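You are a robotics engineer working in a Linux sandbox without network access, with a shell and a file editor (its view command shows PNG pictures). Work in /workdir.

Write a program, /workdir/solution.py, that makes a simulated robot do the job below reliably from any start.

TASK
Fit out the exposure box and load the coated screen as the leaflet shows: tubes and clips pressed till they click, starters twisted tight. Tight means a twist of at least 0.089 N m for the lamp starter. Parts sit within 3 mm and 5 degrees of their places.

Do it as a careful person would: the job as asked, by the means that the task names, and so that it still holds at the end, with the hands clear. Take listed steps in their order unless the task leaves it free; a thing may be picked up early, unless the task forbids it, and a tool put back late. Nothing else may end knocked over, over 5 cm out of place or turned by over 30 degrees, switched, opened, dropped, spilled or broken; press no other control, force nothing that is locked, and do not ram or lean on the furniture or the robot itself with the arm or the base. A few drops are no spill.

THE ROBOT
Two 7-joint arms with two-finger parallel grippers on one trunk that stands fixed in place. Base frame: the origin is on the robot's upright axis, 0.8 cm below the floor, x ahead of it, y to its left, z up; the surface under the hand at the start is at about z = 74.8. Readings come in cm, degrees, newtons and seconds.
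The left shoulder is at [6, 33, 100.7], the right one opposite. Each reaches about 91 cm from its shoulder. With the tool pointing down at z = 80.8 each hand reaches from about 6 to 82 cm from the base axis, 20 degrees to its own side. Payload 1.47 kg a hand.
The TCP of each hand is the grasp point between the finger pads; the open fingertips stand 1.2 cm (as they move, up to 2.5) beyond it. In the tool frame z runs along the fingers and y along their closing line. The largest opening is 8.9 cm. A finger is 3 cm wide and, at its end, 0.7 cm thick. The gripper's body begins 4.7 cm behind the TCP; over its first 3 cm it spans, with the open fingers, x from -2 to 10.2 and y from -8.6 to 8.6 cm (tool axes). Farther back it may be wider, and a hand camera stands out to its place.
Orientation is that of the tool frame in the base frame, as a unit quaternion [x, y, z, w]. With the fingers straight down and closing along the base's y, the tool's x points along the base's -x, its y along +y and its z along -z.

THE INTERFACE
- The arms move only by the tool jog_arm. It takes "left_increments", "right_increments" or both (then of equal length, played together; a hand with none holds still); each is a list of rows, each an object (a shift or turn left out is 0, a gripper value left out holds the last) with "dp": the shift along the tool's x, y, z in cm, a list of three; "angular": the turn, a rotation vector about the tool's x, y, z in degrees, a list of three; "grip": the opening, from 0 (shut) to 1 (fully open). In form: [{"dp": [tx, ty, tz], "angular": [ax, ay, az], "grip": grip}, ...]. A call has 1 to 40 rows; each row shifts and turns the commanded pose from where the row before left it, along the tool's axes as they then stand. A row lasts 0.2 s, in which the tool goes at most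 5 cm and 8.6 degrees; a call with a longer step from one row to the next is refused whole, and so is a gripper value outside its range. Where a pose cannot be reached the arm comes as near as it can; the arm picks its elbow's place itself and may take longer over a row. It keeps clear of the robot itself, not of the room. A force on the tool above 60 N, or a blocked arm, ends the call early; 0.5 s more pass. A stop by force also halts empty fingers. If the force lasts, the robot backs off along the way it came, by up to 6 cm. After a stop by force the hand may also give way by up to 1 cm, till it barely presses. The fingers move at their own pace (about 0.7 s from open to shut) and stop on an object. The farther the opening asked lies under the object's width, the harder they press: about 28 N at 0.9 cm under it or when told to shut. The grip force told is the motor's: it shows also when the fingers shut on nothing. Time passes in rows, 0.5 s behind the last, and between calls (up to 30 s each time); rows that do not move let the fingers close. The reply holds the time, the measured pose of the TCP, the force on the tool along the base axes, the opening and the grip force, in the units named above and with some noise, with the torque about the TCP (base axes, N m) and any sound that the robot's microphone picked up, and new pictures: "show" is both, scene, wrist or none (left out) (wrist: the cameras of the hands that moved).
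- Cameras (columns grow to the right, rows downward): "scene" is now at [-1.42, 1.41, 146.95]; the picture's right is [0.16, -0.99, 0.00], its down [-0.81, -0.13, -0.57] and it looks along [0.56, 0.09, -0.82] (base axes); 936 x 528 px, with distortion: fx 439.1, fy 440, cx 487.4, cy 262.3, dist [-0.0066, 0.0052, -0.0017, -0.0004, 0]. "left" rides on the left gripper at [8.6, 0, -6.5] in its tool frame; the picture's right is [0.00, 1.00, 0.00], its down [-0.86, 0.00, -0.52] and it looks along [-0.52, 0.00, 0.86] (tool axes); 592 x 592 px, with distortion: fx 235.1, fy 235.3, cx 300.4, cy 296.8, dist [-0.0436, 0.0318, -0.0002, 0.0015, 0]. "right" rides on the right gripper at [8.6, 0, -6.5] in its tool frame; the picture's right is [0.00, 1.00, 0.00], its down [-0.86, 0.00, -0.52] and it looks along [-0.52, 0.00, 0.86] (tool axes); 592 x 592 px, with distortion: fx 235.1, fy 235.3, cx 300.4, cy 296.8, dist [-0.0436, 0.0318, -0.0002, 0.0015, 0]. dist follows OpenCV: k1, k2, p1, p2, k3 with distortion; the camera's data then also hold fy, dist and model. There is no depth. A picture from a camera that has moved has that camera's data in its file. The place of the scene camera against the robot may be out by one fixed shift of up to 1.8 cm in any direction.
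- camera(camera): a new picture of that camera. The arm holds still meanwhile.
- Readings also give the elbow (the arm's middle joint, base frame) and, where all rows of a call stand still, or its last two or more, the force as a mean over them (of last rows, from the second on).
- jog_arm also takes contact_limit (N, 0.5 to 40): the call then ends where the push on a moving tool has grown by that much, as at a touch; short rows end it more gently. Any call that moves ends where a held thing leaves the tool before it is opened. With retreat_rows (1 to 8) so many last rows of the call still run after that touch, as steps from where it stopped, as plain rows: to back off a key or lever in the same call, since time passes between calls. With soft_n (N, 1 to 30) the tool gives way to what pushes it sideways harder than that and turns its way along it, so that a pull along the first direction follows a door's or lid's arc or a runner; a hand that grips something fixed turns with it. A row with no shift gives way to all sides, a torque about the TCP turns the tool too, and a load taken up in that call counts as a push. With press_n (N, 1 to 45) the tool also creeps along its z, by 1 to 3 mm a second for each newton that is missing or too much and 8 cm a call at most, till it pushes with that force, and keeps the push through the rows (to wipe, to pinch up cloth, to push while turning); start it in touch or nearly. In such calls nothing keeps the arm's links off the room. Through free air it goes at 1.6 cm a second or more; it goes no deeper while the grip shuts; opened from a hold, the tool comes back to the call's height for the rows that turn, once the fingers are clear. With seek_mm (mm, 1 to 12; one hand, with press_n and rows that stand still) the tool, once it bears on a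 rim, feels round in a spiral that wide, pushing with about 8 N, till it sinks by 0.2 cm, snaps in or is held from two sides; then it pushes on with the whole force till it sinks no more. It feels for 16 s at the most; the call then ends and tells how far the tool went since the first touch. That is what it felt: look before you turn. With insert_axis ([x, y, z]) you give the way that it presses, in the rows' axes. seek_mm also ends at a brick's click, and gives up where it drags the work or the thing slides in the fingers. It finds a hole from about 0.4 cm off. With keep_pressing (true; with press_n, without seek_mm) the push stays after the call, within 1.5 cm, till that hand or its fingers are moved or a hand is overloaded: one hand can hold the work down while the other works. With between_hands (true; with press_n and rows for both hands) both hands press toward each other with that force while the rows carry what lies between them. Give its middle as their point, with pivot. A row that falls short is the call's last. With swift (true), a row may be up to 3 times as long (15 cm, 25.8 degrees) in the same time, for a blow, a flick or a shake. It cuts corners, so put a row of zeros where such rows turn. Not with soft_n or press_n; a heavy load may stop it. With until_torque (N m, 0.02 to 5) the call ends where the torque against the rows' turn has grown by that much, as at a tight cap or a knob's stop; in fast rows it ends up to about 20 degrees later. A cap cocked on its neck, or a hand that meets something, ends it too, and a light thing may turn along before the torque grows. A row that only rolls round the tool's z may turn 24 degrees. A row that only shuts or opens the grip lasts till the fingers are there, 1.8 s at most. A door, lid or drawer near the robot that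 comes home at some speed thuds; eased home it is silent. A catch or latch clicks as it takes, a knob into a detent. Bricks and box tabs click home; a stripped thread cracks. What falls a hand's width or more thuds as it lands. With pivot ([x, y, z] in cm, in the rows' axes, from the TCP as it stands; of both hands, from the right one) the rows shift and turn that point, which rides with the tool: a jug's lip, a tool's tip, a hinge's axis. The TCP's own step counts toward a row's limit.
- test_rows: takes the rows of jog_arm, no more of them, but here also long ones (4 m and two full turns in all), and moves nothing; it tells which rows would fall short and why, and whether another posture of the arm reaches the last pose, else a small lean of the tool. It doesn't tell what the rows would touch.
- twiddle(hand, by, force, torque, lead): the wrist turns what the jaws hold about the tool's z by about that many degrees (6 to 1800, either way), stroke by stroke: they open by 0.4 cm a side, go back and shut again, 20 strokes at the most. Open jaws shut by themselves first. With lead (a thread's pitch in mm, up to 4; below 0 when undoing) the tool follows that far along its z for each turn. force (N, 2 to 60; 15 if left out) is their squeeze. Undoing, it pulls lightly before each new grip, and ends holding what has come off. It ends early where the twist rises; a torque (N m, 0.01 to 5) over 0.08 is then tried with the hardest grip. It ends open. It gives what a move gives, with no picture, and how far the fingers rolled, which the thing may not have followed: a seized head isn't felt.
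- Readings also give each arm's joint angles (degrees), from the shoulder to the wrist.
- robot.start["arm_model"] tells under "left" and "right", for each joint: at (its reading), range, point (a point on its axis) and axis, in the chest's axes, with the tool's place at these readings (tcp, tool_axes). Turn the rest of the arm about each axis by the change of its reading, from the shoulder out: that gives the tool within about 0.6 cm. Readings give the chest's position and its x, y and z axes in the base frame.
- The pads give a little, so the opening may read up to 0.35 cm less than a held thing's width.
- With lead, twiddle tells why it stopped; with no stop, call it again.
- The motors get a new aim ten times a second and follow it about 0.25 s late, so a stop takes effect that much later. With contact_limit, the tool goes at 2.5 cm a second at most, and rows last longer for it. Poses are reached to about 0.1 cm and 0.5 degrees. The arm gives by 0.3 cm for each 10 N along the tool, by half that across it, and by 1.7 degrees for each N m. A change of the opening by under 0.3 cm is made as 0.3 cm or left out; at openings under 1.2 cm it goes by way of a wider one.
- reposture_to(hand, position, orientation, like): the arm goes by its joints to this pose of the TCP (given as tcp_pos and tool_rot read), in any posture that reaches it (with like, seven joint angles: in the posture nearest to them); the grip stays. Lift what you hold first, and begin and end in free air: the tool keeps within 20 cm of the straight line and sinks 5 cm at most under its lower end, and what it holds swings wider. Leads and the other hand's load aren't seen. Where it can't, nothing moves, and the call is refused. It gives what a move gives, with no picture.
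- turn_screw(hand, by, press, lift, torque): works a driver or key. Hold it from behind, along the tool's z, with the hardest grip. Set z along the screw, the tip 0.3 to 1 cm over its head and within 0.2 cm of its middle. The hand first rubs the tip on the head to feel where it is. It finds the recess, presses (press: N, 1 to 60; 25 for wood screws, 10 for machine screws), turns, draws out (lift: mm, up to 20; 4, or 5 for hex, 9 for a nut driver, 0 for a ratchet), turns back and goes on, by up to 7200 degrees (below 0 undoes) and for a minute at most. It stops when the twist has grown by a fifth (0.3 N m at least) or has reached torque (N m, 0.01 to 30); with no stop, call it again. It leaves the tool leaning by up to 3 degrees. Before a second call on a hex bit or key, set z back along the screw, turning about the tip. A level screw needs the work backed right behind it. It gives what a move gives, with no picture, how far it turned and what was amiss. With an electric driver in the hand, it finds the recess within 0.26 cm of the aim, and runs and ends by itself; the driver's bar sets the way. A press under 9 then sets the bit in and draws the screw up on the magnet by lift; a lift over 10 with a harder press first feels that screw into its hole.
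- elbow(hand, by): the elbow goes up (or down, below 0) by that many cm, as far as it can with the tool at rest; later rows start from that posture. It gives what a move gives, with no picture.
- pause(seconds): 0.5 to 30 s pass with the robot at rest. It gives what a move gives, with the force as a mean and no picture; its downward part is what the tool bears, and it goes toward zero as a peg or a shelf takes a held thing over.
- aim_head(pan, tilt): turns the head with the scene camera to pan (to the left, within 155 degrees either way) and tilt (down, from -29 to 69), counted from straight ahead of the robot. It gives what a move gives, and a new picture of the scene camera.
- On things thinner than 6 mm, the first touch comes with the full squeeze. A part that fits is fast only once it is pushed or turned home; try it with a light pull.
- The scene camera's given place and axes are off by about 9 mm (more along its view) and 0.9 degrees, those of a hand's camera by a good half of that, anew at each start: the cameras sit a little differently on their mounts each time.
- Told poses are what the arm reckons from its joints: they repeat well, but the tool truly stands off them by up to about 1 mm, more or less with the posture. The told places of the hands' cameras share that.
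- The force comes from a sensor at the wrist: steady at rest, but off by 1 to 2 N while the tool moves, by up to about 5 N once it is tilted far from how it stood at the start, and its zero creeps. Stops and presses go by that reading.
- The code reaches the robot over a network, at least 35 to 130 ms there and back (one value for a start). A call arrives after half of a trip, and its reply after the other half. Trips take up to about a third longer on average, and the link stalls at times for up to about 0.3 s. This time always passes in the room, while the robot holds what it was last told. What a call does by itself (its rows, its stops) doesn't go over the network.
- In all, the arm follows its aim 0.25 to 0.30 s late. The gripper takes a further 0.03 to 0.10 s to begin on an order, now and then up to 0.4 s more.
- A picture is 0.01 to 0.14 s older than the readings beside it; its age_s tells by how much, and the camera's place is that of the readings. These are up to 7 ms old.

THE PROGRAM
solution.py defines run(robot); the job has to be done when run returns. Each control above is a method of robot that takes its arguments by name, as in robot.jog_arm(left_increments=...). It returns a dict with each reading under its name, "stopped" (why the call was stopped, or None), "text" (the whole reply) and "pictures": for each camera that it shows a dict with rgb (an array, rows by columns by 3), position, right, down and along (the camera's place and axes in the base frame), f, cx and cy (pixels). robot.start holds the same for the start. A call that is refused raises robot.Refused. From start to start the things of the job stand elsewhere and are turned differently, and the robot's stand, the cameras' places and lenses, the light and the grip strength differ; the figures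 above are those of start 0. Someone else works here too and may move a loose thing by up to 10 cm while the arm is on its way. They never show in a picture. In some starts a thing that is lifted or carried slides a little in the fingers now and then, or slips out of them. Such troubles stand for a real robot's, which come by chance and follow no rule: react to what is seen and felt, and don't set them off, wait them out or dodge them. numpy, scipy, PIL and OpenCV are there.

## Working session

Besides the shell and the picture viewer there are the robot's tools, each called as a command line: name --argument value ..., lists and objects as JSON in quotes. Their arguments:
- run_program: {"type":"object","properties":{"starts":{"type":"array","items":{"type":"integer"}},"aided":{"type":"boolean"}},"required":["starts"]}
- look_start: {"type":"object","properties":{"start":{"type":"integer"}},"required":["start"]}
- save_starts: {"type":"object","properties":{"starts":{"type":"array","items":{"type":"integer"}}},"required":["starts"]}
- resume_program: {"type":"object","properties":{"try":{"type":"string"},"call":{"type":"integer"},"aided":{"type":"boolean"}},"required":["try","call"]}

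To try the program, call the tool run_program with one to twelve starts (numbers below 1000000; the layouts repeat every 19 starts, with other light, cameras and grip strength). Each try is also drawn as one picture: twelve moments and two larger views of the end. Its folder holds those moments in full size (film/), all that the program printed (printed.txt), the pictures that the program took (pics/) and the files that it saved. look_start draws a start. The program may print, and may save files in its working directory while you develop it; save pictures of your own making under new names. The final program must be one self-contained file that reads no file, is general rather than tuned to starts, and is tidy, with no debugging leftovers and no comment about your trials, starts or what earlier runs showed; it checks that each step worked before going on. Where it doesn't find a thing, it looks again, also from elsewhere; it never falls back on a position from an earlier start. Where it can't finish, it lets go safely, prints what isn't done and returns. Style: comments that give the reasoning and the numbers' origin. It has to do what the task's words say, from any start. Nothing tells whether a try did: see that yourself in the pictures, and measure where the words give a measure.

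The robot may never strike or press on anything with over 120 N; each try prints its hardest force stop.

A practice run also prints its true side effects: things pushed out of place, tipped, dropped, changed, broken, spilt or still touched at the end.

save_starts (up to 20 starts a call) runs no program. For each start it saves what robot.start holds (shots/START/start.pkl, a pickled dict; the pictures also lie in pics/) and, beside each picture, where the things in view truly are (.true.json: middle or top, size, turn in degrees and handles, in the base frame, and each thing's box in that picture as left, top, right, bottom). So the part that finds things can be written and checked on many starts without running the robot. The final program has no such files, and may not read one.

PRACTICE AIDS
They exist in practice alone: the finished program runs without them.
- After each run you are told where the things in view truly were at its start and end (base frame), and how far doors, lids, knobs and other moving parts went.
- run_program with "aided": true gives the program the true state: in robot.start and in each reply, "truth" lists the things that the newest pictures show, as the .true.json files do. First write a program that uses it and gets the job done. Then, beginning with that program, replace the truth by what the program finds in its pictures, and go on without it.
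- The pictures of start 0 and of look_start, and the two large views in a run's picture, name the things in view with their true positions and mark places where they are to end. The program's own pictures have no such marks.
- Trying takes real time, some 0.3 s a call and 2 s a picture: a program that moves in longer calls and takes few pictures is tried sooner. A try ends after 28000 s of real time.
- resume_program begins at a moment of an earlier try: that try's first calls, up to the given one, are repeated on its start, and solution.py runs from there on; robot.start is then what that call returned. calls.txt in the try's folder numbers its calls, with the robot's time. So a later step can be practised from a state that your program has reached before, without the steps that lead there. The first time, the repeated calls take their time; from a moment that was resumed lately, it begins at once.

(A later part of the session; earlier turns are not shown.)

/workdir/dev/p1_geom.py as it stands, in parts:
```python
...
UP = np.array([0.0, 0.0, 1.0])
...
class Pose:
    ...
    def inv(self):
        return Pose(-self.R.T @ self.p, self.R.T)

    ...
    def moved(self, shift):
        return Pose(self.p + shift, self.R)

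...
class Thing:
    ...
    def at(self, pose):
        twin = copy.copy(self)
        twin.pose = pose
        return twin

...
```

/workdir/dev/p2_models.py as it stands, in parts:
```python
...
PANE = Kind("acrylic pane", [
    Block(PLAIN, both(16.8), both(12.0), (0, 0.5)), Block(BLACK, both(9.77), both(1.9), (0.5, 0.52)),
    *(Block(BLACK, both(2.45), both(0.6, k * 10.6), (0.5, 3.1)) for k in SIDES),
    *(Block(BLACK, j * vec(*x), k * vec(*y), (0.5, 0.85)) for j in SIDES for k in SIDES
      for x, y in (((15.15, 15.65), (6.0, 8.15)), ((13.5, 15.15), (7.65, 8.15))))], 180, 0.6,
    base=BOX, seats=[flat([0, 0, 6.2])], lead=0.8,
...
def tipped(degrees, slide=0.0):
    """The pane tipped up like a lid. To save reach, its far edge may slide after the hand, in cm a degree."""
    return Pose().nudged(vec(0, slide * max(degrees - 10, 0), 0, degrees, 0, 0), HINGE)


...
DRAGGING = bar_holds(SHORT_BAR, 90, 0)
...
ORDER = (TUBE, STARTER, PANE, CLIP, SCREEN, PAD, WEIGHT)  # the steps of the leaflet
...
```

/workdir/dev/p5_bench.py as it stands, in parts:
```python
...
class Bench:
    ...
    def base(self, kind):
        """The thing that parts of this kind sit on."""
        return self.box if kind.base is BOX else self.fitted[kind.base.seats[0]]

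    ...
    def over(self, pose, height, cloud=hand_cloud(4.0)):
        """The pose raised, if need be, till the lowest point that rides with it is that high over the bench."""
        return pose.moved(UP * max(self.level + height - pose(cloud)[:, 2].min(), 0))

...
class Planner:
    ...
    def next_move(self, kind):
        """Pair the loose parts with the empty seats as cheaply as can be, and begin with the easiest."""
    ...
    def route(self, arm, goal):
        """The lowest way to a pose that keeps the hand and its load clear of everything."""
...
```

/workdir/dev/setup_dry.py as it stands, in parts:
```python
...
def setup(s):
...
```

```bash
cd /workdir && cat dev/p6_job.py
```

```text
# ---------------------------------------------------------------- the job

TIGHT = 0.089  # N m, from the task
TOUCH = 3.0  # N: a clear touch that shifts nothing
BEARABLE = 50  # N cm; a moment of 70 or more prises the fingers open
SEATED = 0.2  # cm: the task allows 0.3, and the cameras are good to about 0.1


class Job:
    """The work itself: looking, taking, placing and checking, and getting over mishaps."""

    def __init__(self, robot):
        self.robot = robot
        self.troubles = (Trouble, robot.Refused)
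        self.arms = [Arm(robot, side) for side in ("left", "right")]
        self.bench = Bench()
        self.planner = Planner(self.bench, self.arms)
        self.focus = None  # where work was last done: the first place to look when something is amiss
        self.attempt = None  # the arm and the tool's pose of that work

    # -- getting about

    def other(self, arm):
        return self.arms[arm is self.arms[0]]

    def rest_pose(self, arm):
        """Out to its own side, where it is clear of the other arm and of the head's view."""
        return arm.polar(32, 45 * arm.sign, BENCH_GUESS + 32)

    def park(self, arm):
        if norm(arm.pose.p - self.rest_pose(arm).p) > 3:
            self.swing_to(arm, self.rest_pose(arm))

    def travel(self, arm, goal, opening=None):
        """One arm works at a time, so the two cannot meet."""
        self.park(self.other(arm))
        self.swing_to(arm, goal, opening)
        # Passing the upright, the upper arm may turn over, which brings the first joint near its stop.
        if abs(arm.joints[2]) > 90 and not arm.part:
            self.unwind(arm)
            self.swing_to(arm, goal)

    def swing_to(self, arm, goal, opening=None):
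        """An arm that ends farther off than its play and its load explain has run into a joint's stop."""
        pace = 0.5 if arm.part and arm.lever() > 5 else 1.0  # a jolt could prise it from the fingers
        for _ in range(3):
            arm.go(*self.planner.route(arm, goal), shift=pace * ROW_SHIFT, turning=pace * ROW_TURN, opening=opening)
            arm.raise_elbow()
            miss = arm.pose.step_to(goal)
            if norm(miss[:3]) < 1.5 and norm(miss[3:]) < 4:
                return
            self.unwind(arm)
        raise Trouble("the arm does not get where it should")

    def unwind(self, arm):
        """Get the joints away from their stops. With the upper arm upright, that hardly moves the hand."""
        high = arm.polar(50, heading(arm.pose.p - arm.shoulder), self.bench.level + 31)
        arm.go(*self.planner.route(arm, high))
        with contextlib.suppress(self.robot.Refused):
            arm.reposture(high)

    # -- looking

    def looks(self, arm, poses):
        views = []
        for pose in poses:
            self.travel(arm, pose, FULL_OPENING)
            views.append(arm.look())
        return views

    def sweep(self, arm):
        """Four pictures from above that cover all that the arm can reach."""
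        poses = [arm.polar(radius, outward * arm.sign, self.bench.level + 29, 180, 0, 25)
                 for radius, outward in ((52, -42), (60, -10), (58, 25), (37, 10))]
        return self.looks(arm, [pose for pose in poses if self.bench.room(hand_cloud(8.0), [pose])[0] > 2])

    def look_at_box(self, arm):
        return self.looks(arm, self.planner.viewpoints(arm, self.bench.box.pose([0, 0, 4]), 34))

    def glances(self):
        """Pictures of the whole bench, one by one as they are needed: from the head, then from the hands."""
        for aside, tilt in ((0, 48), (-20, 42), (20, 54)):
            reply = self.robot.aim_head(pan=self.robot.start["head pan, tilt"][0] + aside, tilt=tilt)
            yield View(reply["pictures"]["scene"])
        for arm in () if self.bench.box else self.arms:
            yield from self.sweep(arm)

    def find_box(self):
        """A first place for the box and for the leaflet behind it, good to some 3 cm."""
        bench, leaflets = self.bench, []
        for view in self.glances():
            bench.box = bench.box or next(iter(bench.find(BOX, [view], 1, [0], (2, 2, 2, 1, 1, 4))), None)
            if bench.box:
                behind = ((bench.box.pose.p[0] + 10, 115), both(45, bench.box.pose.p[1]))
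                leaflets = bench.find(LEAFLET, [view], 1, [0], (2, 2, 0.5, FIXED, FIXED, 6), behind)
                if leaflets:
                    break
        if not bench.box:
            raise Trouble("the exposure box is not to be seen")
        drop = (BENCH_GUESS - bench.level) * UP  # the head's camera knows its own height less well than that
        bench.fixtures += [leaflet.at(leaflet.pose.moved(drop)) for leaflet in leaflets]
        bench.box.pose = flat(bench.box.pose.p + drop, bench.box.pose.yaw)

    def calibrate(self, arm, views, sigma):
        """Find how the hand's camera sits, and with that where the box truly is and which way round.

        The head's 3 cm are up to 32 pixels in these pictures."""
        box = self.bench.box
        box.pose, _ = fit(box, views, [], sigma, (32, 20, 14, 10, 6, 4), mount=arm.mount)
        box.pose = max((box.pose, box.pose @ flat(yaw=180)), key=lambda p: fit(box.at(p), views, [], sigma, (3, 2))[1])
        box.pose, share = fit(box, views, [], sigma, (3, 2, 2), mount=arm.mount)
        if share < SURE:
            raise Trouble(f"the {arm.side} camera does not make out the box")

    def survey(self):
        """Find the box, calibrate both hands' cameras on it, and find the parts in the same pictures."""
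        for arm in reversed(self.arms):
            arm.reposture(self.rest_pose(arm))
        self.find_box()
        views, sigma = [], (2, 2, 2, FIXED, FIXED, 3)
        for arm in sorted(self.arms, key=lambda a: norm(a.shoulder - self.bench.box.pose.p)):
            own = self.look_at_box(arm) + self.sweep(arm)
            self.calibrate(arm, [v for v in own if v.sees(self.bench.box.pose.p, [])], sigma)
            views, sigma = views + own, (0.05, 0.05, 0.03, FIXED, FIXED, 0.1)  # the arms agree to a millimetre
        self.bench.review(views)
        self.bench.note_spots()

    def look_again(self, kind):
        """Bring the picture of the bench up to date: first where work was last done, then everywhere."""
        bench = self.bench
        # A part may lie on a board, on the box's floor, on the pane or the pad, or on the guides of its seat.
        on_guides = (bench.base(kind).pose @ kind.seats[0]).p[2] - kind.rests[0].p[2] + kind.lead / 2
        tops = [on_guides] + [p.pose.p[2] + top for p in bench.fitted.values()
                              for under, top in ((PANE, 0.5), (PAD, 3.0)) if p.kind is under]
        grounds = [0.7 * BOARD, 1.5, 3.0, *np.unique(np.round(vec(*tops) - bench.level))]
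        if self.focus is not None:
            arm = min(self.arms, key=lambda a: norm(a.shoulder - self.focus))
            views = self.looks(arm, self.planner.viewpoints(arm, vec(*self.focus[:2], bench.level + 3), 30))
            area = [both(14 + kind.size, middle) for middle in self.focus[:2]]  # someone may move a thing by 10 cm
            bench.review(views, grounds, area=area, tumbled=True)
        if bench.missing(kind):
            views = [view for arm in self.arms for view in self.look_at_box(arm) + self.sweep(arm)]
            bench.review(views, grounds, least=LIKELY, tumbled=True)  # the closer look before taking it will tell

    def aside(self, arm, pose):
        """A pose 7 cm to one side: a picture from there and one from the pose itself give depth."""
        poses = [pose.moved(7 * k * unit(pose.R[:, 1] * LEVEL)) for k in SIDES]
        score = np.minimum(arm.solve(poses)[1], 20 * (self.bench.room(hand_cloud(6.0), poses) - 1.5))
        return poses[np.argmax(score)] if score.max() > -3 else pose

    # -- taking

    def locate(self, part, views):
        """Fix a loose part from the newest views. Tells whether it lay still, for someone may move it."""
        bench, before = self.bench, part.pose
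        if len(outline(part, views[-1], bench.things(part))[0]) <= 12:  # something is in front of it
            return True
        part.pose, share = bench.refit(part, views[-1:], (0.5, 0.5, 0.1, 2, 2, 4), (9, 5, 3, 2))
        still = norm(part.pose.p - before.p) < 0.8
        if len(views) > 1 and share > PRESENT and still:
            share = bench.measure(part, views, (4, 3, 2, 2)) - 0.05
        if share < PRESENT:
            bench.forget(part)
            raise Trouble(f"the {part.kind.name} is not where it was")
        return still

    def pick(self, part, take, put):
        """Take a part, unless it lies so differently from what was thought that a new plan is needed."""
        arm, hold = take.arm, take.hold
        tool = take.pose @ hold.tool
        part.pose, self.focus, self.attempt = take.pose, take.pose.p, (arm, tool)
        clear = self.bench.top_of(part) + 1.2
        high = max(clear + 2, 9)  # over every loose part, wherever someone may have put it
        self.travel(arm, self.aside(arm, self.bench.over(tool, high)), take.opening)
        views = [arm.look()]
        self.locate(part, views)
        arm.go(self.bench.over(part.pose @ hold.tool, high), shift=2.0)
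        self.descend(arm, self.bench.over(part.pose @ hold.tool, clear))
        views.append(arm.look())
        still = self.locate(part, views)
        if not still or norm(part.pose.p - take.pose.p) > 1.0 or angle_between(part.pose.axis, take.pose.axis) > 8:
            return False
        tool = part.pose @ hold.tool
        arm.settle(self.bench.over(tool, clear - 0.7))
        self.descend(arm, tool.moved(0.25 * UP))
        arm.tare()
        arm.settle(tool)
        if arm.push[2] > 1.5:  # a fingertip is on a board's edge
            arm.nudge(UP * (arm.push[2] / STIFFNESS[2] + 0.15))
        self.close_on(arm, part, hold)
        self.bench.loose.remove(part)
        if hold in DRAGGING:
            return True
        if part.kind is PANE:
            self.tip_up(arm, min(take.tip, put.tip), take.slide)
        arm.go(arm.pose.moved(4 * UP), shift=1.0)
        part.weight = max(-arm.push[2], 0) * (0.6 if part.tip else 1)  # a lid's far edge bears the rest
        if arm.lever() > 5:  # it will sag, and the way must allow for that
            self.measure_grasp(arm)
        return True

    def tip_up(self, arm, steepest, slide):
        """Weigh the pane while its far edge still rests, and tip it up till the fingers can bear its leverage.

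        Its middle lies 10.7 cm from the pads, 8 degrees below the level."""
        part, level = arm.part, arm.part.pose
        arm.nudge(0.8 * UP)
        about_edge = 100 * arm.moment + np.cross(arm.pose.p - level(HINGE * LEVEL), arm.push)
        weight = max(about_edge @ level.R[:, 0] / HINGE[1], 1.0)
        part.tip = np.clip(np.degrees(np.arccos(min(BEARABLE / (10.7 * weight), 1))) - 8, 0, steepest)
        if part.tip:
            self.tip(arm, level, part.tip, slide)

    def tip(self, arm, level, degrees, slide=0.0):
        """Turn the held pane like a lid, till it stands at that angle over its level pose."""
        now = angle_between(arm.part.pose.axis, level.axis)
        angles = np.linspace(now, degrees, 2 + int(abs(now - degrees) / 2))
        arm.go(*(level @ tipped(angle, slide) @ arm.grasp.inv() for angle in angles), shift=1.0)

    def descend(self, arm, pose):
        """Go gently, and back out if anything is in the way. A tipped pane may come to rest on its far edge."""
        start = arm.pose
        arm.go(pose, shift=0.5, turning=4.0, contact_limit=5 + (arm.part.weight if arm.part and arm.part.tip else 0))
        if norm(arm.pose.p - pose.p) > 0.5:
            arm.go(start, shift=1.0)
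            raise Trouble("something is in the hand's way")

    def close_on(self, arm, part, hold):
        """Shut the fingers; the opening must then be the part's width, but for the 0.35 cm that the pads give."""
        opening = arm.width
        arm.grip(0)
        if abs(arm.width - hold.width) > 0.4:
            arm.grip(opening)
            raise Trouble(f"the fingers did not close on the {part.kind.name}")
        grasp = arm.pose.inv() @ part.pose
        pinched = grasp(hold.tool(PINCH))
        arm.part, arm.hold, arm.grasp = part, hold, grasp.moved([0, -pinched[1], 0])  # the pads centre it

    def measure_grasp(self, arm, suspect=False):
        """See how the part sits in the fingers now. Returns the picture, with the part as cover."""
        view, part = arm.look(), arm.part
        part.pose = fit_in_hand(part, arm.pose, view, self.bench.things(), suspect)
        arm.grasp = arm.pose.inv() @ part.pose
        view.hand.append(part.at(part.pose))
        return view

    def hand_over(self, giver, hold):
        """Pass a starter between the hands, from a crosswise hold to one from its end or back.

        The two tools meet in a V in front of the chest, each on its own half of the starter."""
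        taker, part = self.other(giver), giver.part
        across = giver if giver.hold is CROSSWISE else taker
        meeting = aimed([45, 0, self.bench.level + 21], -90 * across.sign, (0, -48)) @ CROSSWISE.tool.inv()
        self.travel(giver, meeting @ giver.hold.tool)
        self.focus = meeting.p
        self.measure_grasp(giver)
        slid = (giver.hold.tool @ giver.grasp).p
        if norm(slid) > 0.6:  # too little of it would be left for the taker
            raise Trouble("the starter has slid in the fingers")
        # Along the starter the taker keeps 0.08 cm more from the giver's fingers, wherever the starter is.
        tool = giver.pose @ giver.hold.tool.inv() @ Pose([*slid[:2], 0.08]) @ hold.tool
        if hold is CROSSWISE:
            tool = tool.moved(-0.16 * meeting.axis)
        way_in = tool.axis if hold is CROSSWISE else -meeting.axis
        self.swing_to(taker, tool.moved(-9 * way_in), hold.width + 1.4)
        taker.settle(tool.moved(-3 * way_in))
        self.descend(taker, tool)
        self.close_on(taker, part, hold)
        giver.let_go()
        giver.grip(hold.width + 1.2)
        giver.go(giver.pose.moved(-6 * giver.pose.axis if giver is across else 6 * meeting.axis), shift=1.5)

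    # -- placing

    def hover(self, put, goal, lead, again=False):
        """Bring the held part to just over the place where its guides begin; return the tool's last pose.

        goal() gives the part's pose in its place, by what is known at the time."""
        bench, arm, part = self.bench, put.arm, put.arm.part

        def above(height):
            """A heavy pane keeps its far edge down; 2.5 degrees raise its tab by 1 cm."""
            return (goal() @ tipped(2.5 * height) if part.tip else goal().moved(height * UP)) @ arm.grasp.inv()

        self.focus, self.attempt, views = goal().p, (arm, goal() @ arm.hold.tool), []
        if not again:
            pose = goal().moved((lead + 3) * UP) @ tipped(part.tip, put.slide) @ arm.grasp.inv()
            self.travel(arm, bench.over(pose, 9.2, arm.grasp(part.cloud)))
        if part.tip:
            self.tip(arm, goal(), 10, put.slide)
        for height in (lead + 3.0, lead + 0.5):
            if views or again:
                self.descend(arm, above(height))
            views.append(self.measure_grasp(arm, again))
            if bench.box.hull.distance(bench.box.pose.local(goal().p)) < 3:
                bench.follow_box(views)
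        arm.settle(above(0.7 if part.tip else height))
        arm.tare()
        arm.clicked = False
        return above(0)

    def feel_for_hole(self, arm, force):
        """Whether the part sank into a hole nearby, or proved to be in one."""
        reply = arm.jog([STILL] * 3, press_n=force, seek_mm=4, insert_axis=(-UP @ arm.pose.R).tolist())
        arm.jog([STILL] * 2)
        return "sank" in (reply["stopped"] or "")

    def push_home(self, arm, tool):
        """A push fit may need up to 42 N. It gets what it needs in stages, all under the robot's stop at 60."""
        arm.press(tool, 16)
        for force in (26, 35, 44, 52):
            if not arm.clicked and arm.push[2] > 8:
                arm.shove(force)
        return arm.clicked

    def seat_tube(self, arm, tool):
        """Between its two holders there is only 0.15 cm of play; on top of one it stops 1.9 cm high."""
        return arm.press(tool, TOUCH) < 1.0 and arm.press(tool, 2 * TOUCH) < 0.4

    def click_in(self, arm, tube):
        """Press a tube home from above with the shut fingertips; between the pads it would slide at 28 N."""
        clear = arm.pose
        tool = self.bench.over(tube.pose @ arm.hold.tool, self.bench.top_of(tube), hand_cloud(0.0))
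        arm.grip(0)
        arm.settle(tool.moved(0.5 * UP))
        arm.tare()
        self.push_home(arm, tool)
        arm.relax()
        arm.go(clear, shift=1.0)
        if not arm.clicked:
            raise Trouble("the tube does not click")

    def seat_clip(self, arm, tool):
        """Its hole is tight; on top of the stud it stops 1 cm high."""
        if arm.press(tool, TOUCH) > 0.6 and not arm.clicked:
            self.feel_for_hole(arm, 12)
        return arm.pose.p[2] - tool.p[2] < 0.85 and self.push_home(arm, tool)

    def seat_starter(self, arm, tool):
        """A bayonet: a quarter turn clockwise to a stop, turned on till the twist is well over TIGHT.

        Upside down, a starter turns freely."""
        if arm.press(tool, TOUCH) > 0.2 and not self.feel_for_hole(arm, 8):
            return False
        part, start, turned, twist = arm.part, arm.pose, 0.0, 0.0
        for _ in range(70):
            if turned > 120 or (turned > 80 and twist > 2 * TIGHT):
                break
            # Against the stop each degree adds 0.6 N m, so the steps are small where it may come.
            near_stop = turned > 86 and (turned < 93 or twist > 0.35 * TIGHT)
            spin = vec(0, 0, 0, 0, 0, -0.6 if near_stop else -8 if turned < 76 else -3)
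            if start.step_to(arm.pose)[5] < -40 and not self.planner.allows(arm, arm.pose.nudged(spin, part.pose.p)):
                self.wind_back(arm, start)
            before, step = arm.pose, arm.pose.step_to(arm.pose.nudged(spin, part.pose.p))
            arm.nudge(step[:3] + 0.7 * (arm.push - 4 * UP) / STIFFNESS, step[3:])
            turned -= before.step_to(arm.pose)[5]
            twist = (arm.moment + np.cross(arm.pose.p - part.pose.p, arm.push) / 100)[2]
            self.twists = getattr(self, "twists", []) + ["%.0f:%.2f" % (turned, twist)]  #DEV
        # It would turn as freely on the socket's rim, but there it stands 0.5 cm higher.
        part.upside_down = twist < 0.4 * TIGHT and arm.pose.p[2] - tool.p[2] < 0.3
        return twist > 1.15 * TIGHT

    def wind_back(self, arm, start):
        """Take a new grip on a half-turned starter, with the hand as it was at the start."""
        arm.relax()
        back, part = arm.pose.step_to(start)[5], arm.let_go()
        arm.grip(arm.hold.width + 0.6)
        arm.go(*(arm.pose.nudged(vec(0, 0, 0, 0, 0, back * k / 12), part.pose.p) for k in range(1, 13)))
        part.pose = part.pose.nudged(vec(0, 0, 0, 0, 0, back))
        self.close_on(arm, part, arm.hold)

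    def lay_in(self, arm, tool):
        """The pane, screen, pad and weights lie loose between guides, with about 0.15 cm of play.

        What has come down on a low guide slips off it when it is moved round in a small ring. The pad's
        guides are high enough to be felt. A weight is left alone once it is in, or it would drag the pad."""
        kind, force = arm.part.kind, arm.part.weight + TOUCH / 2
        high = arm.press(tool, force)
        if high > min(kind.lead, 0.8) + 0.3:
            return False
        # Out to a little more than the play, once round in seven steps, and back to the middle.
        for k, radius in enumerate([0, 0] if kind is PAD else [0.1, 0.16] + [0.22] * 7 + [0.12] * 3 + [0, 0]):
            miss = flat(tool.p, 52 * k)([radius, 0, 0]) - arm.pose.p
            if kind is WEIGHT and (-miss[2] < max(0.18, high - 0.18) or norm(arm.push[:2]) > 0.6 * force):
                break
            arm.nudge(miss * LEVEL + (arm.push - force * UP) / STIFFNESS)
            self.twists = getattr(self, "twists", []) + ["%.2f:%.1f/%.1f" % (arm.pose.p[2] - tool.p[2], norm(arm.push[:2]), arm.push[2])]  #DEV
        return arm.pose.p[2] - tool.p[2] < 0.45

    def release(self, arm, opening):
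        """Open and rise straight up; the part is a loose thing again till it has been checked."""
        arm.relax()
        part = arm.let_go()
        self.bench.loose.append(part)
        arm.grip(opening)
        arm.go(self.bench.over(arm.pose, self.bench.top_of(part) + 1.5), shift=1.0)
        return part

    def set_down(self, put):
        """Lay a part down on the way, pressing just enough to be sure that it rests."""
        arm = put.arm
        arm.press(self.hover(put, lambda: put.pose, 0.6), arm.part.weight + TOUCH / 2)
        return self.release(arm, put.opening)

    def drag(self, put):
        """Bring the screen nearer, with the held end 1.3 cm up so that it passes over a board's edge."""
        arm, start = put.arm, put.arm.part.pose
        self.focus = put.pose.p
        way = [start @ swung(angle) for angle in np.linspace(0, wrap(put.pose.yaw - start.yaw), 12)] + [put.pose]
        first, *others = (pose @ swung(0, 2.5) @ arm.grasp.inv() for pose in way)
        arm.go(first, shift=0.5)
        arm.go(*others, contact_limit=6)
        arm.go(arm.part.pose @ swung(0, -2.2) @ arm.grasp.inv(), shift=0.3, contact_limit=6)
        self.release(arm, put.opening)

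    def turn_over(self, arm):
        """Lay an upside-down starter on the board, to be taken by its other end."""
        self.hand_over(arm, CROSSWISE)
        put = self.planner.put_down(self.other(arm))
        if not put:
            raise Trouble("there is no place to lay the starter down")
        part = self.set_down(put)
        part.pose, part.ends_known, part.upside_down = part.pose @ END_FOR_END, True, False

    def place(self, put, seat):
        """Fit the held part into a seat; it counts as fitted only once that has been heard, felt or seen."""
        arm, bench = put.arm, self.bench
        part, kind, base = arm.part, arm.part.kind, bench.base(arm.part.kind)
        within = base.pose.inv() @ put.pose
        fasten = {TUBE: self.seat_tube, STARTER: self.seat_starter, CLIP: self.seat_clip}.get(kind)
        # The first try aims nearer to the box's middle than the base lies, so that the play of stacked parts
        # does not add up. The last two aim off along the tool's x, the way that the camera judges worst.
        inward = 0.6 * (bench.box.pose.p - base.pose.p) * LEVEL
        for tries, off in enumerate((0, 0, 0.15, -0.15)):
            tool = self.hover(put, lambda: base.pose @ within, kind.lead, again=tries > 0)
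            tool = tool.moved(off * unit(tool.R[:, 0] * LEVEL) if tries else inward)
            if (fasten(arm, tool) or self.holds_fast(arm, tool)) if fasten else self.lay_in(arm, tool):
                break
            if not part.tip:
                arm.go(arm.pose.moved((kind.lead + 3) * UP), shift=0.5)
            if part.upside_down:
                self.turn_over(arm)
                return
        else:
            raise Trouble(f"the {kind.name} does not go home")
        self.release(arm, put.opening)
        part.pose = base.pose @ within
        if kind is TUBE and not arm.clicked:
            self.click_in(arm, part)
        if not fasten:  # the others have told by a click or by their twist that they are home
            self.check_laid(arm, part, within)
        bench.loose.remove(part)
        bench.fitted[seat] = part

    def holds_fast(self, arm, tool):
        """Whether a part is home after all: it clicks as the push eases, or sits low and stands a light pull."""
        arm.relax()
        for _ in range(5 if arm.pose.p[2] - tool.p[2] < 0.35 else 0):
            if arm.clicked or arm.push[2] < -2.5:
                arm.nudge(arm.push / STIFFNESS)
                return True
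            arm.bear(-1.5)
        return arm.clicked

    def check_laid(self, arm, part, within):
        """Measure the part against its seat from two sides. If it is off it stays loose, to be taken again."""
        views = [arm.look()]
        raised = self.bench.over(arm.pose.moved(4 * UP), 13)
        arm.go(raised, self.aside(arm, raised), shift=2.0)
        views.append(arm.look())
        self.bench.follow_box(views)
        base = self.bench.base(part.kind)
        if base.kind is PAD:  # it lies loose itself
            base.pose = fit(base, views, self.bench.things(), (0.1, 0.1, FIXED, FIXED, FIXED, 0.3))[0]
        if not self.bench.lies_at(part, base.pose @ within, views, SEATED):
            raise Trouble(f"the {part.kind.name} is not in its place")

    # -- the whole

    def empty_hands(self):
        """Put down whatever is held: on a known level spot, or else gently on what lies below."""
        for arm in self.arms:
            with contextlib.suppress(*self.troubles):
                put = arm.part and self.planner.put_down(arm)
                if put and not arm.part.tip:
                    self.set_down(put)
            if arm.part:
                part, self.focus = arm.part, arm.part.pose.p
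                with contextlib.suppress(*self.troubles):
                    arm.go(arm.pose.moved(UP * (self.bench.level - arm.pose.p[2])), shift=0.3, contact_limit=TOUCH)
                    if part.tip:
                        self.tip(arm, part.pose @ tipped(-angle_between(part.pose.axis, UP)), 1)
                    self.release(arm, arm.width + 1.0)

    def carry_out(self, move):
        if not self.pick(move.part, move.take, move.put):
            return
        if move.put.arm is not move.take.arm:
            self.hand_over(move.take.arm, move.put.hold)
        if move.seat:
            self.place(move.put, move.seat)
        elif move.put.hold in DRAGGING:
            self.drag(move.put)
        else:
            self.set_down(move.put)

    def fit_all(self, kind):
        """One step of the leaflet. After any mishap: hands empty, look again, plan again.

        A part needs 4 moves at the most. Three times that, or mishap upon mishap, means that it cannot be done."""
        bench, moves, mishaps, unsure = self.bench, 0, 0, False
        while bench.empty_seats(kind):
            moves += 1
            if moves > 12 * len(kind.seats) or mishaps > 4 + 2 * len(kind.seats):
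                raise Trouble(f"not every {kind.name} can be fitted")
            try:
                if unsure or bench.missing(kind) == len(bench.empty_seats(kind)):
                    self.look_again(kind)
                unsure = False
                self.carry_out(self.planner.next_move(kind))
            except self.troubles as trouble:
                print(f"Looking again, since {trouble}.")
                if self.attempt and mishaps:  # a first mishap is put down to chance
                    self.planner.failures.append(self.attempt)
                self.empty_hands()
                if getattr(trouble, "place", None) is not None:
                    self.focus = trouble.place
                mishaps, unsure = mishaps + 1, True

    def inspect(self):
        """A last look from three sides at all that is not under the pane, against the task's 0.3 cm."""
        bench = self.bench
        views = self.look_at_box(min(self.arms, key=lambda arm: norm(arm.shoulder - bench.box.pose.p)))
        bench.follow_box(views)
        for seat, part in list(bench.fitted.items()):
            if ORDER.index(part.kind) > ORDER.index(PANE) and not bench.lies_at(part, part.pose, views, 0.3):
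                bench.loose.append(bench.fitted.pop(seat))

    def do_all(self):
        self.survey()
        for kind in ORDER:
            self.fit_all(kind)
        self.inspect()
        for _ in range(2):
            if self.bench.empty_seats(WEIGHT) and not self.bench.empty_seats(PAD):  # a lean shows only from the side
                self.fit_all(WEIGHT)
                self.inspect()

    def finish(self):
        """Let go, take the hands away, and tell what is not done."""
        self.empty_hands()
        for arm in self.arms:
            with contextlib.suppress(*self.troubles):
                self.park(arm)
        undone = [f"{len(seats)} x {kind.name}" for kind in ORDER if (seats := self.bench.empty_seats(kind))]
        print(f"Not fitted: {', '.join(undone)}." if undone else "All parts are fitted.")


def run(robot):
    job = Job(robot)
    try:
        job.do_all()
    except Exception as trouble:  # whatever ends the job, the robot must still let go and report
        print(f"Stopped, since {trouble}.")
    job.finish()
```

```bash
cd /workdir && cat dev/dry.py && cat dev/setup_dry.py
```

```text
"""planner dry run on the true layouts: no vision, no physics"""
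import sys,time; sys.path.insert(0,'/workdir/dev')
from lib import *
class Rb: Refused = KeyboardInterrupt
def truth(s):
    T={}
    for c in ('scene','left','right'):
        for t in json.load(open(f'/workdir/shots/{s}/pics/000_{c}.true.json'))['things']: T[t['name'],tuple(t['centre'])]=t
    return list(T.values())
for s in map(int,sys.argv[1:]):
    r=Rb(); r.start=pickle.load(open(f'/workdir/shots/{s}/start.pkl','rb')); J=Job(r); B=J.bench; P=J.planner; t0=time.time()
    T=truth(s); B.box=from_truth(T[0]); B.loose=[from_truth(t) for t in T[1:]]
    for p in B.loose:
        if p.kind is not TUBE and p.kind is not STARTER: p.pose.p[2]=max(p.pose.p[2],B.level)
    yw=[heading(p.pose.axis) for p in B.loose if p.kind is TUBE][0]+90
    F=flat(B.box.pose.p,yw); ext=F.local(B.box.pose(B.box.cloud))[:,0].max()
    B.fixtures.append(LEAFLET.at(F@flat([ext+8,0,0])@LEAFLET.rests[0])); B.note_spots()
    for a in J.arms: a.pose=J.rest_pose(a)
    out=[]; vp=[len(P.viewpoints(a,B.box.pose([0,0,4]),34)) for a in J.arms]
    def go(a,goal):
        try:
            ps=P.route(a,goal); a.pose=goal; return ps[0].p[2]-B.level
        except Trouble: a.pose=goal; out.append('NOROUTE'); return 0
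    for kind in ORDER:
        out.append('|'+kind.name.split()[1][:2])
        for n in range(9):
            if all(x in B.fitted for x in kind.seats): break
            try: m=P.next_move(kind)
            except Trouble as e:
                out.append('FAIL')
                for x in kind.seats:
                    if x not in B.fitted: B.fitted[x]=kind.at(B.base(kind).pose@x)
                break
            a=m.take.arm; tool=m.take.pose@m.take.hold.tool; a.width=m.take.opening
            go(a,J.aside(a,B.over(tool,9))); a.pose=tool.moved(3*UP); B.loose.remove(m.part)
            a=m.put.arm; a.part=m.part; a.grasp=m.put.hold.tool.inv(); a.width=m.put.hold.width
            t2=m.put.pose@m.put.hold.tool; pose=t2.moved((kind.lead+3)*UP)
            h=go(a,pose.moved(UP*max(B.level+9.2-pose(a.grasp(m.part.cloud))[:,2].min(),0))); a.part=None; m.part.pose=m.put.pose
            if m.seat: B.fitted[m.seat]=m.part
            else: B.loose.append(m.part)
            l1,l2=angle_between(tool.axis,-UP),angle_between(t2.axis,-UP)
            out.append('%s%s%s%s:%.0f'%(m.take.arm.side[0].upper(),'x' if a is not m.take.arm else '','' if m.seat else '>','%.0f/%.0f'%(l1,l2) if l1+l2>1 else '',m.cost))
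    out=' '.join(out).split('|'); out=[o for o in out if o[:2] in ('st','pa') or re.search('FAIL|NOROUTE|>',o)]
    print(s,vp,*out,'%.0fs'%(time.time()-t0),flush=True)
"""planner dry run on the true layouts: no vision, no physics"""
import sys,time; sys.path.insert(0,'/workdir/dev')
from lib import *
class Rb: Refused = KeyboardInterrupt
def truth(s):
    T={}
    for c in ('scene','left','right'):
        for t in json.load(open(f'/workdir/shots/{s}/pics/000_{c}.true.json'))['things']: T[t['name'],tuple(t['centre'])]=t
    return list(T.values())
def setup(s):
    r=Rb(); r.start=pickle.load(open(f'/workdir/shots/{s}/start.pkl','rb')); J=Job(r); B=J.bench; P=J.planner; t0=time.time()
    T=truth(s); B.box=from_truth(T[0]); B.loose=[from_truth(t) for t in T[1:]]
    for p in B.loose:
        if p.kind is not TUBE and p.kind is not STARTER: p.pose.p[2]=max(p.pose.p[2],B.level)
    yw=[heading(p.pose.axis) for p in B.loose if p.kind is TUBE][0]+90
    F=flat(B.box.pose.p,yw); ext=F.local(B.box.pose(B.box.cloud))[:,0].max()
    B.fixtures.append(LEAFLET.at(F@flat([ext+8,0,0])@LEAFLET.rests[0])); B.note_spots()
    for a in J.arms: a.pose=J.rest_pose(a)
    return J,B,P
```

```bash
cd /workdir && cat dev/p4_arm.py && grep -n "def tipped" -A 22 dev/p2_models.py
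```

```text
# ---------------------------------------------------------------- the arms

FULL_OPENING = 8.9
STILL = {"dp": [0, 0, 0]}
STIFFNESS = vec(90, 90, 40)  # N per cm: the arm's 67 across and 33 along, and some more to keep it calm
ROW_SHIFT, ROW_TURN = 4.0, 8.0  # a little under a row's limits of 5 cm and 8.6 degrees


class Trouble(Exception):
    """A step did not work out; `place` tells where to look, if not where work was last done."""

    def __init__(self, what, place=None):
        super().__init__(what)
        self.place = place


class Arm:
    """One arm: its kinematics, its latest readings and its moves."""

    def __init__(self, robot, side):
        self.robot, self.side = robot, side
        model, start = robot.start["arm_model"][side], robot.start
        chest = Pose(start["chest position"], np.array(start["chest axes"], float).T)
        self.points, self.axes = chest(model["point"]), unit(model["axis"]) @ chest.R.T
        self.zero, self.limits = vec(*model["at"]), np.array(model["range"], float)
        self.tool = chest @ Pose(model["tcp"], np.array(model["tool_axes"], float).T)
        self.shoulder = self.points[0]
        self.sign = 1 if side == "left" else -1  # the arms mirror each other
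        self.mount = Mount()
        self.part = self.hold = self.grasp = None  # what it holds, how, and that part's pose in the tool frame
        self.unloaded = np.zeros((2, 3))
        self.clicked = False
        self.read(start)

    def read(self, reply):
        side = self.side
        self.pose = Pose(reply[side + "_tcp_pos"], Rotation.from_quat(reply[side + "_tool_rot"]).as_matrix())
        self.wrench = np.array([reply[side + "_force"], reply[side + "_moment"]], float)
        self.push, self.moment = self.wrench - self.unloaded @ self.pose.R.T
        self.width, self.joints = reply[side + "_grip_width"], vec(*reply[side + "_joint angles"])
        self.clicked |= bool(re.search("heard.*(snap|click)", reply["text"]))
        if self.part:
            self.part.pose = self.pose @ self.grasp
        return reply

    # -- kinematics, for many postures at once

    def chain(self, joints):
        """The joints' points and axes and the tool's place and axes."""
        n = len(joints)
        R, shift = np.tile(np.eye(3), (n, 1, 1)), np.zeros((n, 3))
        points, axes = np.empty((n, 7, 3)), np.empty((n, 7, 3))
        for j, angle in enumerate(np.radians(joints - self.zero).T):
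            points[:, j], axes[:, j] = R @ self.points[j] + shift, R @ self.axes[j]
            K = np.cross(np.eye(3), self.axes[j])
            R = R @ (np.eye(3) + np.sin(angle)[:, None, None] * K + (1 - np.cos(angle))[:, None, None] * (K @ K))
            shift = points[:, j] - R @ self.points[j]
        return points, axes, R @ self.tool.p + shift, R @ self.tool.R

    def bearings(self, poses):
        """The camera's yaw counted from the arm's outward direction, 0 to 360 degrees.

        The last joint is at its stop near 0 and 360, so no move may cross there."""
        out, R = np.array([p.p - self.shoulder for p in poses]), np.array([p.R for p in poses])
        yaw = np.arctan2(-R[:, 1, 0] - R[:, 0, 1], R[:, 1, 1] - R[:, 0, 0])
        return np.degrees(yaw - np.arctan2(out[:, 1], out[:, 0])) % 360

    def polar(self, radius, azimuth, z, bearing=180.0, *lean):
        """A tool pose told from the shoulder."""
        p = flat(self.shoulder, azimuth)([radius, 0, 0])
        return aimed([p[0], p[1], z], azimuth + bearing, lean or (0, 0))

    def solve(self, poses):
        """Elbow-up joint angles for each pose, and how many degrees each has to spare.

        Damped least squares, from a half-stretched posture that points toward the pose."""
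        goal, wanted = np.array([p.p for p in poses]), np.array([p.R for p in poses])
        joints = np.tile(vec(0, 15, 0, 95, 0, 75, 0), (len(poses), 1))
        out, bearing = goal - 20 * wanted[:, :, 2] - self.shoulder, self.bearings(poses)
        joints[:, 0] = -self.sign * np.degrees(np.arctan2(out[:, 1], out[:, 0]))
        joints[:, 6] = self.sign * (bearing - 180)
        free = [0, 1, 3, 4, 5, 6]  # the third joint stays at 0, which keeps the elbow up
        for _ in range(14):
            points, axes, p, R = self.chain(joints)
            spin = 0.5 * np.cross(R, wanted, axis=1).sum(2)
            miss = np.c_[goal - p, 30 * spin]  # a radian counts as 30 cm
            J = np.concatenate([np.cross(axes, p[:, None] - points), 30 * axes], 2)[:, free]
            step = np.degrees(np.linalg.solve(J @ J.transpose(0, 2, 1) + 0.5 * np.eye(6), J @ miss[..., None])[..., 0])
            joints[:, free] += step / np.maximum(np.abs(step).max(1, keepdims=True) / 25, 1)
        # The robot places the elbow by itself, so its joints may differ from these by some 12 degrees.
        spare = np.minimum(joints - self.limits[:, 0], self.limits[:, 1] - joints).min(1) - 12
        # The elbow is straight at 23 degrees and the wrist at 0; both are kept well bent.
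        spare = np.min([spare, joints[:, 3] - 42, joints[:, 5] - 18, 158 - np.abs(bearing - 180)], 0)
        return joints, np.where(np.linalg.norm(miss, axis=1) < 0.2, spare, -90.0)

    # -- moves

    def rows(self, poses, shift=ROW_SHIFT, turning=ROW_TURN):
        """Rows that lead from where the tool is through the poses."""
        rows, last = [], self.pose
        for pose in poses:
            way, spin = pose.p - last.p, turn_of(last.R.T @ pose.R)
            n = int(max(norm(way) / shift, norm(spin) / turning)) + 1
            for k in range(n):
                axes = last.R @ turn(spin * k / n)
                rows.append({"dp": (way @ axes / n).tolist(), "angular": (spin / n).tolist()})
            last = pose
        return rows

    def jog(self, rows, **options):
        """Play rows, 40 to a call. The pads give by 0.35 cm; fingers that close by twice that have lost the part."""
        for k in range(0, len(rows), 40):
            reply = self.read(self.robot.jog_arm(**{self.side + "_increments": rows[k:k + 40]}, **options))
            if self.part and self.width < self.hold.width - 0.7:
                part = self.let_go()
                raise Trouble(f"the {part.kind.name} slipped out of the fingers", part.pose.p)
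            if reply["stopped"]:
                break
        return reply

    def go(self, *poses, shift=ROW_SHIFT, turning=ROW_TURN, opening=None, **options):
        """Move through the poses; a new opening is taken half way, where the hand is farthest from everything."""
        rows = self.rows(poses, shift, turning)
        if opening is not None:
            rows[len(rows) // 2]["grip"] = min(opening / FULL_OPENING, 1.0)
        return self.jog(rows, **options)

    def grip(self, opening):
        return self.jog([{"grip": float(np.clip(opening / FULL_OPENING, 0, 1))}])

    def lever(self):
        """How far from its middle the part is held."""
        return norm(self.hold.tool(PINCH) - self.part.hull.middle)

    def let_go(self):
        """Forget the held part, and return it."""
        part, self.part = self.part, None
        return part

    def reposture(self, pose):
        """Go there by the joints, ending with the elbow up."""
        self.read(self.robot.reposture_to(hand=self.side, position=pose.p.tolist(),
                                          orientation=Rotation.from_matrix(pose.R).as_quat().tolist(),
                                          like=self.solve([pose])[0][0].tolist()))

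    def raise_elbow(self):
        """Left to itself the elbow wanders down to the side over many moves, till the arm locks."""
        now, best = self.chain(np.vstack([self.joints, self.solve([self.pose])[0]]))[0][:, 3, 2]
        if now < best - 1.2:
            self.read(self.robot.elbow(hand=self.side, by=20))

    def route(self, start, goal, tuck):
        """Poses that swing round the shoulder from start to goal.

        The turning is done no farther out than `tuck`, and never across the wrist's stop. A hand that
        leant out to reach far leans less as it comes in, or its wrist would lock straight."""
        marks = [vec(norm((p.p - self.shoulder)[:2]), heading(p.p - self.shoulder), p.p[2], *self.bearings([p]),
                     *yaw_and_lean(p)[1]) for p in (start, goal)]
        marks[1:1] = [mark * min(tuck / mark[0], 1) ** vec(1, 0, 0, 0, 2, 2) for mark in marks]
        poses = [self.polar(*marks[0])]
        for one, other in zip(marks, marks[1:]):
            change = other - one
            way = norm([change[0], max(one[0], other[0]) * np.radians(change[1]), change[2]])
            n = int(np.ceil(1.1 * max(way / ROW_SHIFT, norm([change[1] + change[3], *change[4:]]) / ROW_TURN)))
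            poses += [self.polar(*(one + change * (k + 1) / n)) for k in range(n)]
        return poses

    def row(self, step):
        """The row for a small shift and turn in base axes."""
        return {"dp": (step[:3] @ self.pose.R).tolist(), "angular": (step[3:] @ self.pose.R).tolist()}

    def nudge(self, shift, spin=(0, 0, 0)):
        """One small step, and two still rows for a steady force reading."""
        return self.jog([self.row(np.r_[shift, spin]), STILL, STILL])

    def settle(self, pose):
        """Take out what the joints' play (0.1 cm, 0.5 degrees) has left of a move, to less than half of that."""
        for _ in range(3):
            miss = self.pose.step_to(pose)
            if norm(miss[:3]) < 0.04 and norm(miss[3:]) < 0.25:
                break
            self.go(pose, shift=0.5, turning=2.0)

    def tare(self):
        """Count forces from now. The sensor's errors turn with the tool, so they are kept in its axes."""
        self.jog([STILL] * 3)
        self.unloaded = self.wrench @ self.pose.R
        self.push, self.moment = np.zeros((2, 3))

    def give(self):
        """The step by which the arm gives for each newton of upward push, as measured from 32 to 75 cm out.

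        It gives along the tool, and the whole arm turns up about the shoulder."""
        out = (self.pose.p - self.shoulder) * LEVEL
        return np.r_[out / 2000 + (0.045 + out @ out / 83000) * UP, np.cross(out, UP) / 700]

    def bear(self, more, sinking=0.0, spin=(0, 0, 0)):
        """One step in touch that adds so many newtons straight down, and gives way to any force from the side."""
        step = -more * self.give()
        self.nudge(step[:3] + self.push * LEVEL / STIFFNESS - sinking * UP, step[3:] + spin)

    def press(self, goal, force):
        """Sink toward a pose, and up to 1 cm past it, till the push is `force` or something clicks.

        In free air (under 1.2 N, the sensor's creep) each step is steered back onto the line. In touch
        each adds 2.5 N, too little to shift the light box. Returns how far above the goal it ended."""
        sank = 0.0
        for _ in range(40):
            miss = self.pose.step_to(goal)
            if self.push[2] > force or self.clicked or miss[2] > 1.0:
                break
            if norm(self.push) < 1.2:
                self.nudge([*miss[:2], -0.2], miss[3:])
            else:
                self.bear(min(2.5, force + 1 - self.push[2]), sank, miss[3:] / 2)
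                sank = np.clip(self.pose.step_to(goal)[2] - miss[2], 0, 0.1)
        return self.pose.p[2] - goal.p[2]

    def shove(self, force):
        """Push that hard for a moment. Far out the arm gives so much for it that it cannot be kept up past a call."""
        step = (self.push[2] - force) * self.give() / 6
        self.jog([self.row(step)] * 6 + [STILL] * 3 + [self.row(-step)] * 6 + [STILL] * 2)

    def relax(self):
        """Take the push off, or the hand would jump when the fingers open."""
        for _ in range(5):
            if self.push[2] < 4 and norm(self.push[:2]) < 2:
                break
            self.bear(0.7 * (2 - self.push[2]))

    def look(self):
        """A picture at rest; the still row makes it come with the pose that belongs to it."""
        picture = self.jog([STILL], show="wrist")["pictures"][self.side]
        pads = BLACK if self.width > 8 else HIDES  # wide open they show sharply; beside a part they shade it
        return View(picture, self.mount, [Thing(gripper(self.width, pads), self.pose)])
144:def tipped(degrees, slide=0.0):
145-    """The pane tipped up like a lid. To save reach, its far edge may slide after the hand, in cm a degree."""
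146-    return Pose().nudged(vec(0, slide * max(degrees - 10, 0), 0, degrees, 0, 0), HINGE)
147-
148-
149-def bar_holds(places, along, cost):
150-    """Holds on a bar of the screen: the first place is its middle, the others cost more."""
151-    return [pinch((x, y, 0.5), 2.5, along + back, lean, cost + norm(vec(x, y) - places[0]) ** 2 / 8)
152-            for x, y in places for back in (0, 180) for lean in (0, 15, 30, 42)]
153-
154-
155-LONG_BAR, SHORT_BAR = [(x, 6.25) for x in (0, 7, -7)], [(13.75, y) for y in (0, 2.4, -2.4)]
156-# A heavy screen prises the fingers open, unless they hold the middle of a long bar.
157-SCREEN = Kind("coated screen", [Block(GREEN, both(12.5), both(5.0), (0, 0.1)),
158-                                *frame(WOOD, (15.0, 7.5), (12.5, 5.0), (0, 2.2))], 180, 0.8,
159-              base=PANE, seats=[flat([0, 0, 0.5])], lead=0.6,
160-              holds=bar_holds(LONG_BAR, 0, 0) + bar_holds(SHORT_BAR, 90, 8))
161-# Where that is out of reach, it is first dragged nearer by a short bar, while its other end stays down.
162-DRAGGING = bar_holds(SHORT_BAR, 90, 0)
163-
164-
165-def swung(degrees, raised=0.0):
166-    """The screen turned about its far end, and tipped up about it."""
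```

```bash
cd /workdir && cat > dev/dry2.py <<'EOF'
"""routes of long parts, with the lifts that the hurdles add; pane also tipped"""
import sys,time; sys.path.insert(0,'/workdir/dev')
from setup_dry import *
for s in map(int,sys.argv[1:]):
    J,B,P=setup(s); t0=time.time(); out=[]
    def low(a,ps):
        return [ (p(a.grasp(a.part.cloud))[:,2].min()-B.level) for p in ps]
    def go(a,goal):
        res=[]
        for hurd in (False,True):
            if not hurd: P.with_hurdles=lambda arm,poses: poses
            else: del P.with_hurdles
            t=time.time()
            try:
                ps=P.route(a,goal); h=low(a,ps[:-1]); res.append('%.0f-%.0f'%(min(h),max(h)))
            except Trouble: res.append('NOROUTE')
        return '/'.join(res)+'(%.1fs)'%(time.time()-t)
    for kind in ORDER:
        if kind.size<=5:
            B.loose=[p for p in B.loose if p.kind is not kind]
            for x in kind.seats: B.fitted[x]=kind.at(B.base(kind).pose@x)
            continue
        out.append('|'+kind.name.split()[1][:3])
        for n in range(9):
            if all(x in B.fitted for x in kind.seats): break
            try: m=P.next_move(kind)
            except Trouble as e:
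                out.append('FAIL')
                for x in kind.seats:
                    if x not in B.fitted: B.fitted[x]=kind.at(B.base(kind).pose@x)
                break
            a=m.take.arm; B.loose.remove(m.part)
            a.part=m.part; a.hold=m.put.hold; a.grasp=m.put.hold.tool.inv(); a.width=m.put.hold.width
            if m.put.hold in DRAGGING: out.append('drag')
            else:
              for tip in ((0,20,min(m.take.tip,m.put.tip)) if kind is PANE else (0,)):
                a.pose=(m.take.pose@tipped(tip,m.take.slide)@m.take.hold.tool).moved(4*UP)
                pose=m.put.pose.moved((kind.lead+3)*UP)@tipped(tip,m.put.slide)@m.put.hold.tool
                out.append(('t%d:'%tip if tip else '')+go(a,B.over(pose,9.2,a.grasp(m.part.cloud))))
            a.part=None; m.part.pose=m.put.pose
            if m.seat: B.fitted[m.seat]=m.part
            else: B.loose.append(m.part)
    print(s,*out,'%.0fs'%(time.time()-t0),flush=True)
EOF
export OMP_NUM_THREADS=1 OPENBLAS_NUM_THREADS=1
(python3 dev/dry2.py 0 1 2 3 4 5 6 7 8 9 > tmp/d1.txt 2>&1 &) ; python3 dev/dry2.py 10 11 12 13 14 15 16 17 18 > tmp/d2.txt 2>&1; sleep 25; cat tmp/d1.txt tmp/d2.txt
```

```text
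0 |tub 8-9/8-13(0.0s) 8-9/8-13(0.0s) 8-9/8-13(0.0s) |pan 8-10/8-17(0.2s) t20:8-10/8-15(0.1s) t58:8-11/8-16(0.1s) |scr 12-12/12-18(0.2s) |pad 8-12/8-17(0.1s) 4s
1 |tub 8-9/10-13(0.0s) 8-9/8-13(0.0s) 8-9/8-13(0.0s) |pan 8-10/12-17(0.1s) t20:9-10/13-17(0.1s) t58:8-11/12-16(0.1s) |scr 12-14/12-20(0.4s) |pad 8-12/10-17(0.1s) 4s
2 |tub 8-9/8-14(0.0s) 10-10/10-14(0.1s) 8-9/8-14(0.0s) |pan 8-10/12-16(0.1s) t20:8-10/12-16(0.1s) t58:8-11/8-16(0.1s) |scr drag 12-12/14-18(0.2s) |pad 10-12/12-17(0.1s) 9s
3 |tub 8-9/8-13(0.0s) 8-9/8-13(0.0s) 8-9/8-13(0.0s) |pan 8-10/10-17(0.2s) t20:8-10/12-17(0.1s) t46:8-10/12-17(0.2s) |scr drag 12-12/16-18(0.2s) |pad 8-12/12-17(0.1s) 10s
4 |tub 8-9/8-14(0.0s) 8-9/8-14(0.0s) 8-9/8-13(0.0s) |pan 8-10/12-17(0.1s) t20:8-10/8-16(0.1s) t58:8-11/8-16(0.1s) |scr drag 12-12/12-18(0.2s) |pad 8-12/10-17(0.1s) 10s
5 |tub 8-9/8-14(0.0s) 8-9/8-13(0.1s) 8-9/8-14(0.0s) |pan 8-10/12-17(0.1s) t20:8-10/10-16(0.1s) t58:8-11/8-17(0.1s) |scr drag 12-12/12-18(0.2s) |pad 8-12/8-17(0.1s) 10s
6 |tub 8-9/10-13(0.0s) 8-9/10-13(0.0s) 8-9/10-13(0.0s) |pan 8-10/12-17(0.2s) t20:9-10/14-16(0.1s) t58:8-11/12-16(0.1s) |scr drag 12-12/12-18(0.3s) |pad 10-12/10-17(0.3s) 7s
7 |tub 8-9/10-13(0.0s) 8-9/10-13(0.0s) 8-9/10-13(0.0s) |pan 8-10/12-17(0.1s) t20:9-10/13-16(0.1s) t58:8-11/14-16(0.0s) |scr 12-12/12-18(0.4s) |pad 10-12/14-17(0.1s) 5s
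8 |tub 8-9/8-13(0.0s) 8-9/8-13(0.0s) 8-9/8-13(0.0s) |pan 8-10/16-17(0.1s) t20:9-10/15-16(0.1s) t58:8-11/13-16(0.1s) |scr 12-12/12-18(0.2s) |pad 9-12/10-17(0.2s) 4s
9 |tub 8-9/10-13(0.0s) 8-9/10-13(0.0s) 8-9/10-13(0.0s) |pan 8-10/12-17(0.1s) t20:8-10/10-17(0.1s) t58:8-11/13-16(0.3s) |scr 12-12/12-18(0.3s) |pad 8-12/11-17(0.2s) 5s
10 |tub 8-9/10-13(0.0s) 8-9/8-13(0.1s) 8-9/10-13(0.0s) |pan 8-10/14-17(0.1s) t20:8-10/14-17(0.1s) t58:8-11/12-16(0.0s) |scr 10-12/10-18(0.3s) |pad 10-12/12-17(0.1s) 4s
11 |tub 8-9/8-13(0.1s) 8-9/8-13(0.1s) 8-9/8-13(0.0s) |pan 8-10/14-17(0.1s) t20:8-10/12-17(0.1s) t58:8-11/13-16(0.1s) |scr 12-12/12-18(0.4s) |pad 9-12/9-17(0.2s) 5s
12 |tub 8-9/8-14(0.1s) 10-10/10-13(0.1s) 8-9/8-14(0.0s) |pan 8-10/10-17(0.1s) t20:8-10/8-16(0.1s) t58:8-15/8-18(0.1s) |scr 11-12/11-18(0.3s) |pad 8-12/8-17(0.1s) 5s
13 |tub 8-9/8-13(0.1s) 8-9/8-13(0.0s) 8-9/8-13(0.0s) |pan 8-10/14-17(0.1s) t20:8-10/12-16(0.1s) t58:8-11/8-16(0.0s) |scr 12-12/12-18(0.5s) |pad 9-12/9-17(0.2s) 4s
14 |tub 8-9/10-13(0.0s) 8-9/10-13(0.0s) 8-9/10-13(0.0s) |pan 8-10/12-17(0.2s) t20:8-10/8-17(0.1s) t58:8-11/8-16(0.1s) |scr drag 12-12/12-18(0.2s) |pad 6-12/10-17(0.1s) 7s
15 |tub 8-9/8-13(0.1s) 10-10/10-14(0.1s) 8-9/8-13(0.0s) |pan 8-10/10-17(0.1s) t20:8-10/10-16(0.1s) t58:8-11/8-16(0.0s) |scr 12-12/16-18(0.3s) |pad 8-12/8-17(0.1s) 5s
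16 |tub 8-9/8-13(0.0s) 8-9/8-14(0.0s) 8-9/8-14(0.1s) |pan 8-10/14-17(0.1s) t20:8-10/14-16(0.1s) t58:8-11/14-16(0.1s) |scr 12-12/14-18(0.2s) |pad 8-12/8-17(0.1s) 4s
17 |tub 8-9/8-14(0.0s) 8-9/8-13(0.1s) 9-9/9-13(0.1s) |pan 8-10/14-17(0.1s) t20:8-10/14-16(0.2s) t58:8-11/12-16(0.3s) |scr 12-12/12-18(0.2s) |pad 8-12/10-17(0.1s) 5s
18 |tub 8-9/8-13(0.1s) 8-9/8-13(0.1s) 8-9/8-13(0.1s) |pan 8-10/12-17(0.1s) t20:8-10/10-17(0.1s) t58:8-11/10-16(0.1s) |scr 12-12/12-18(0.5s) |pad 10-12/10-17(0.2s) 5s
```

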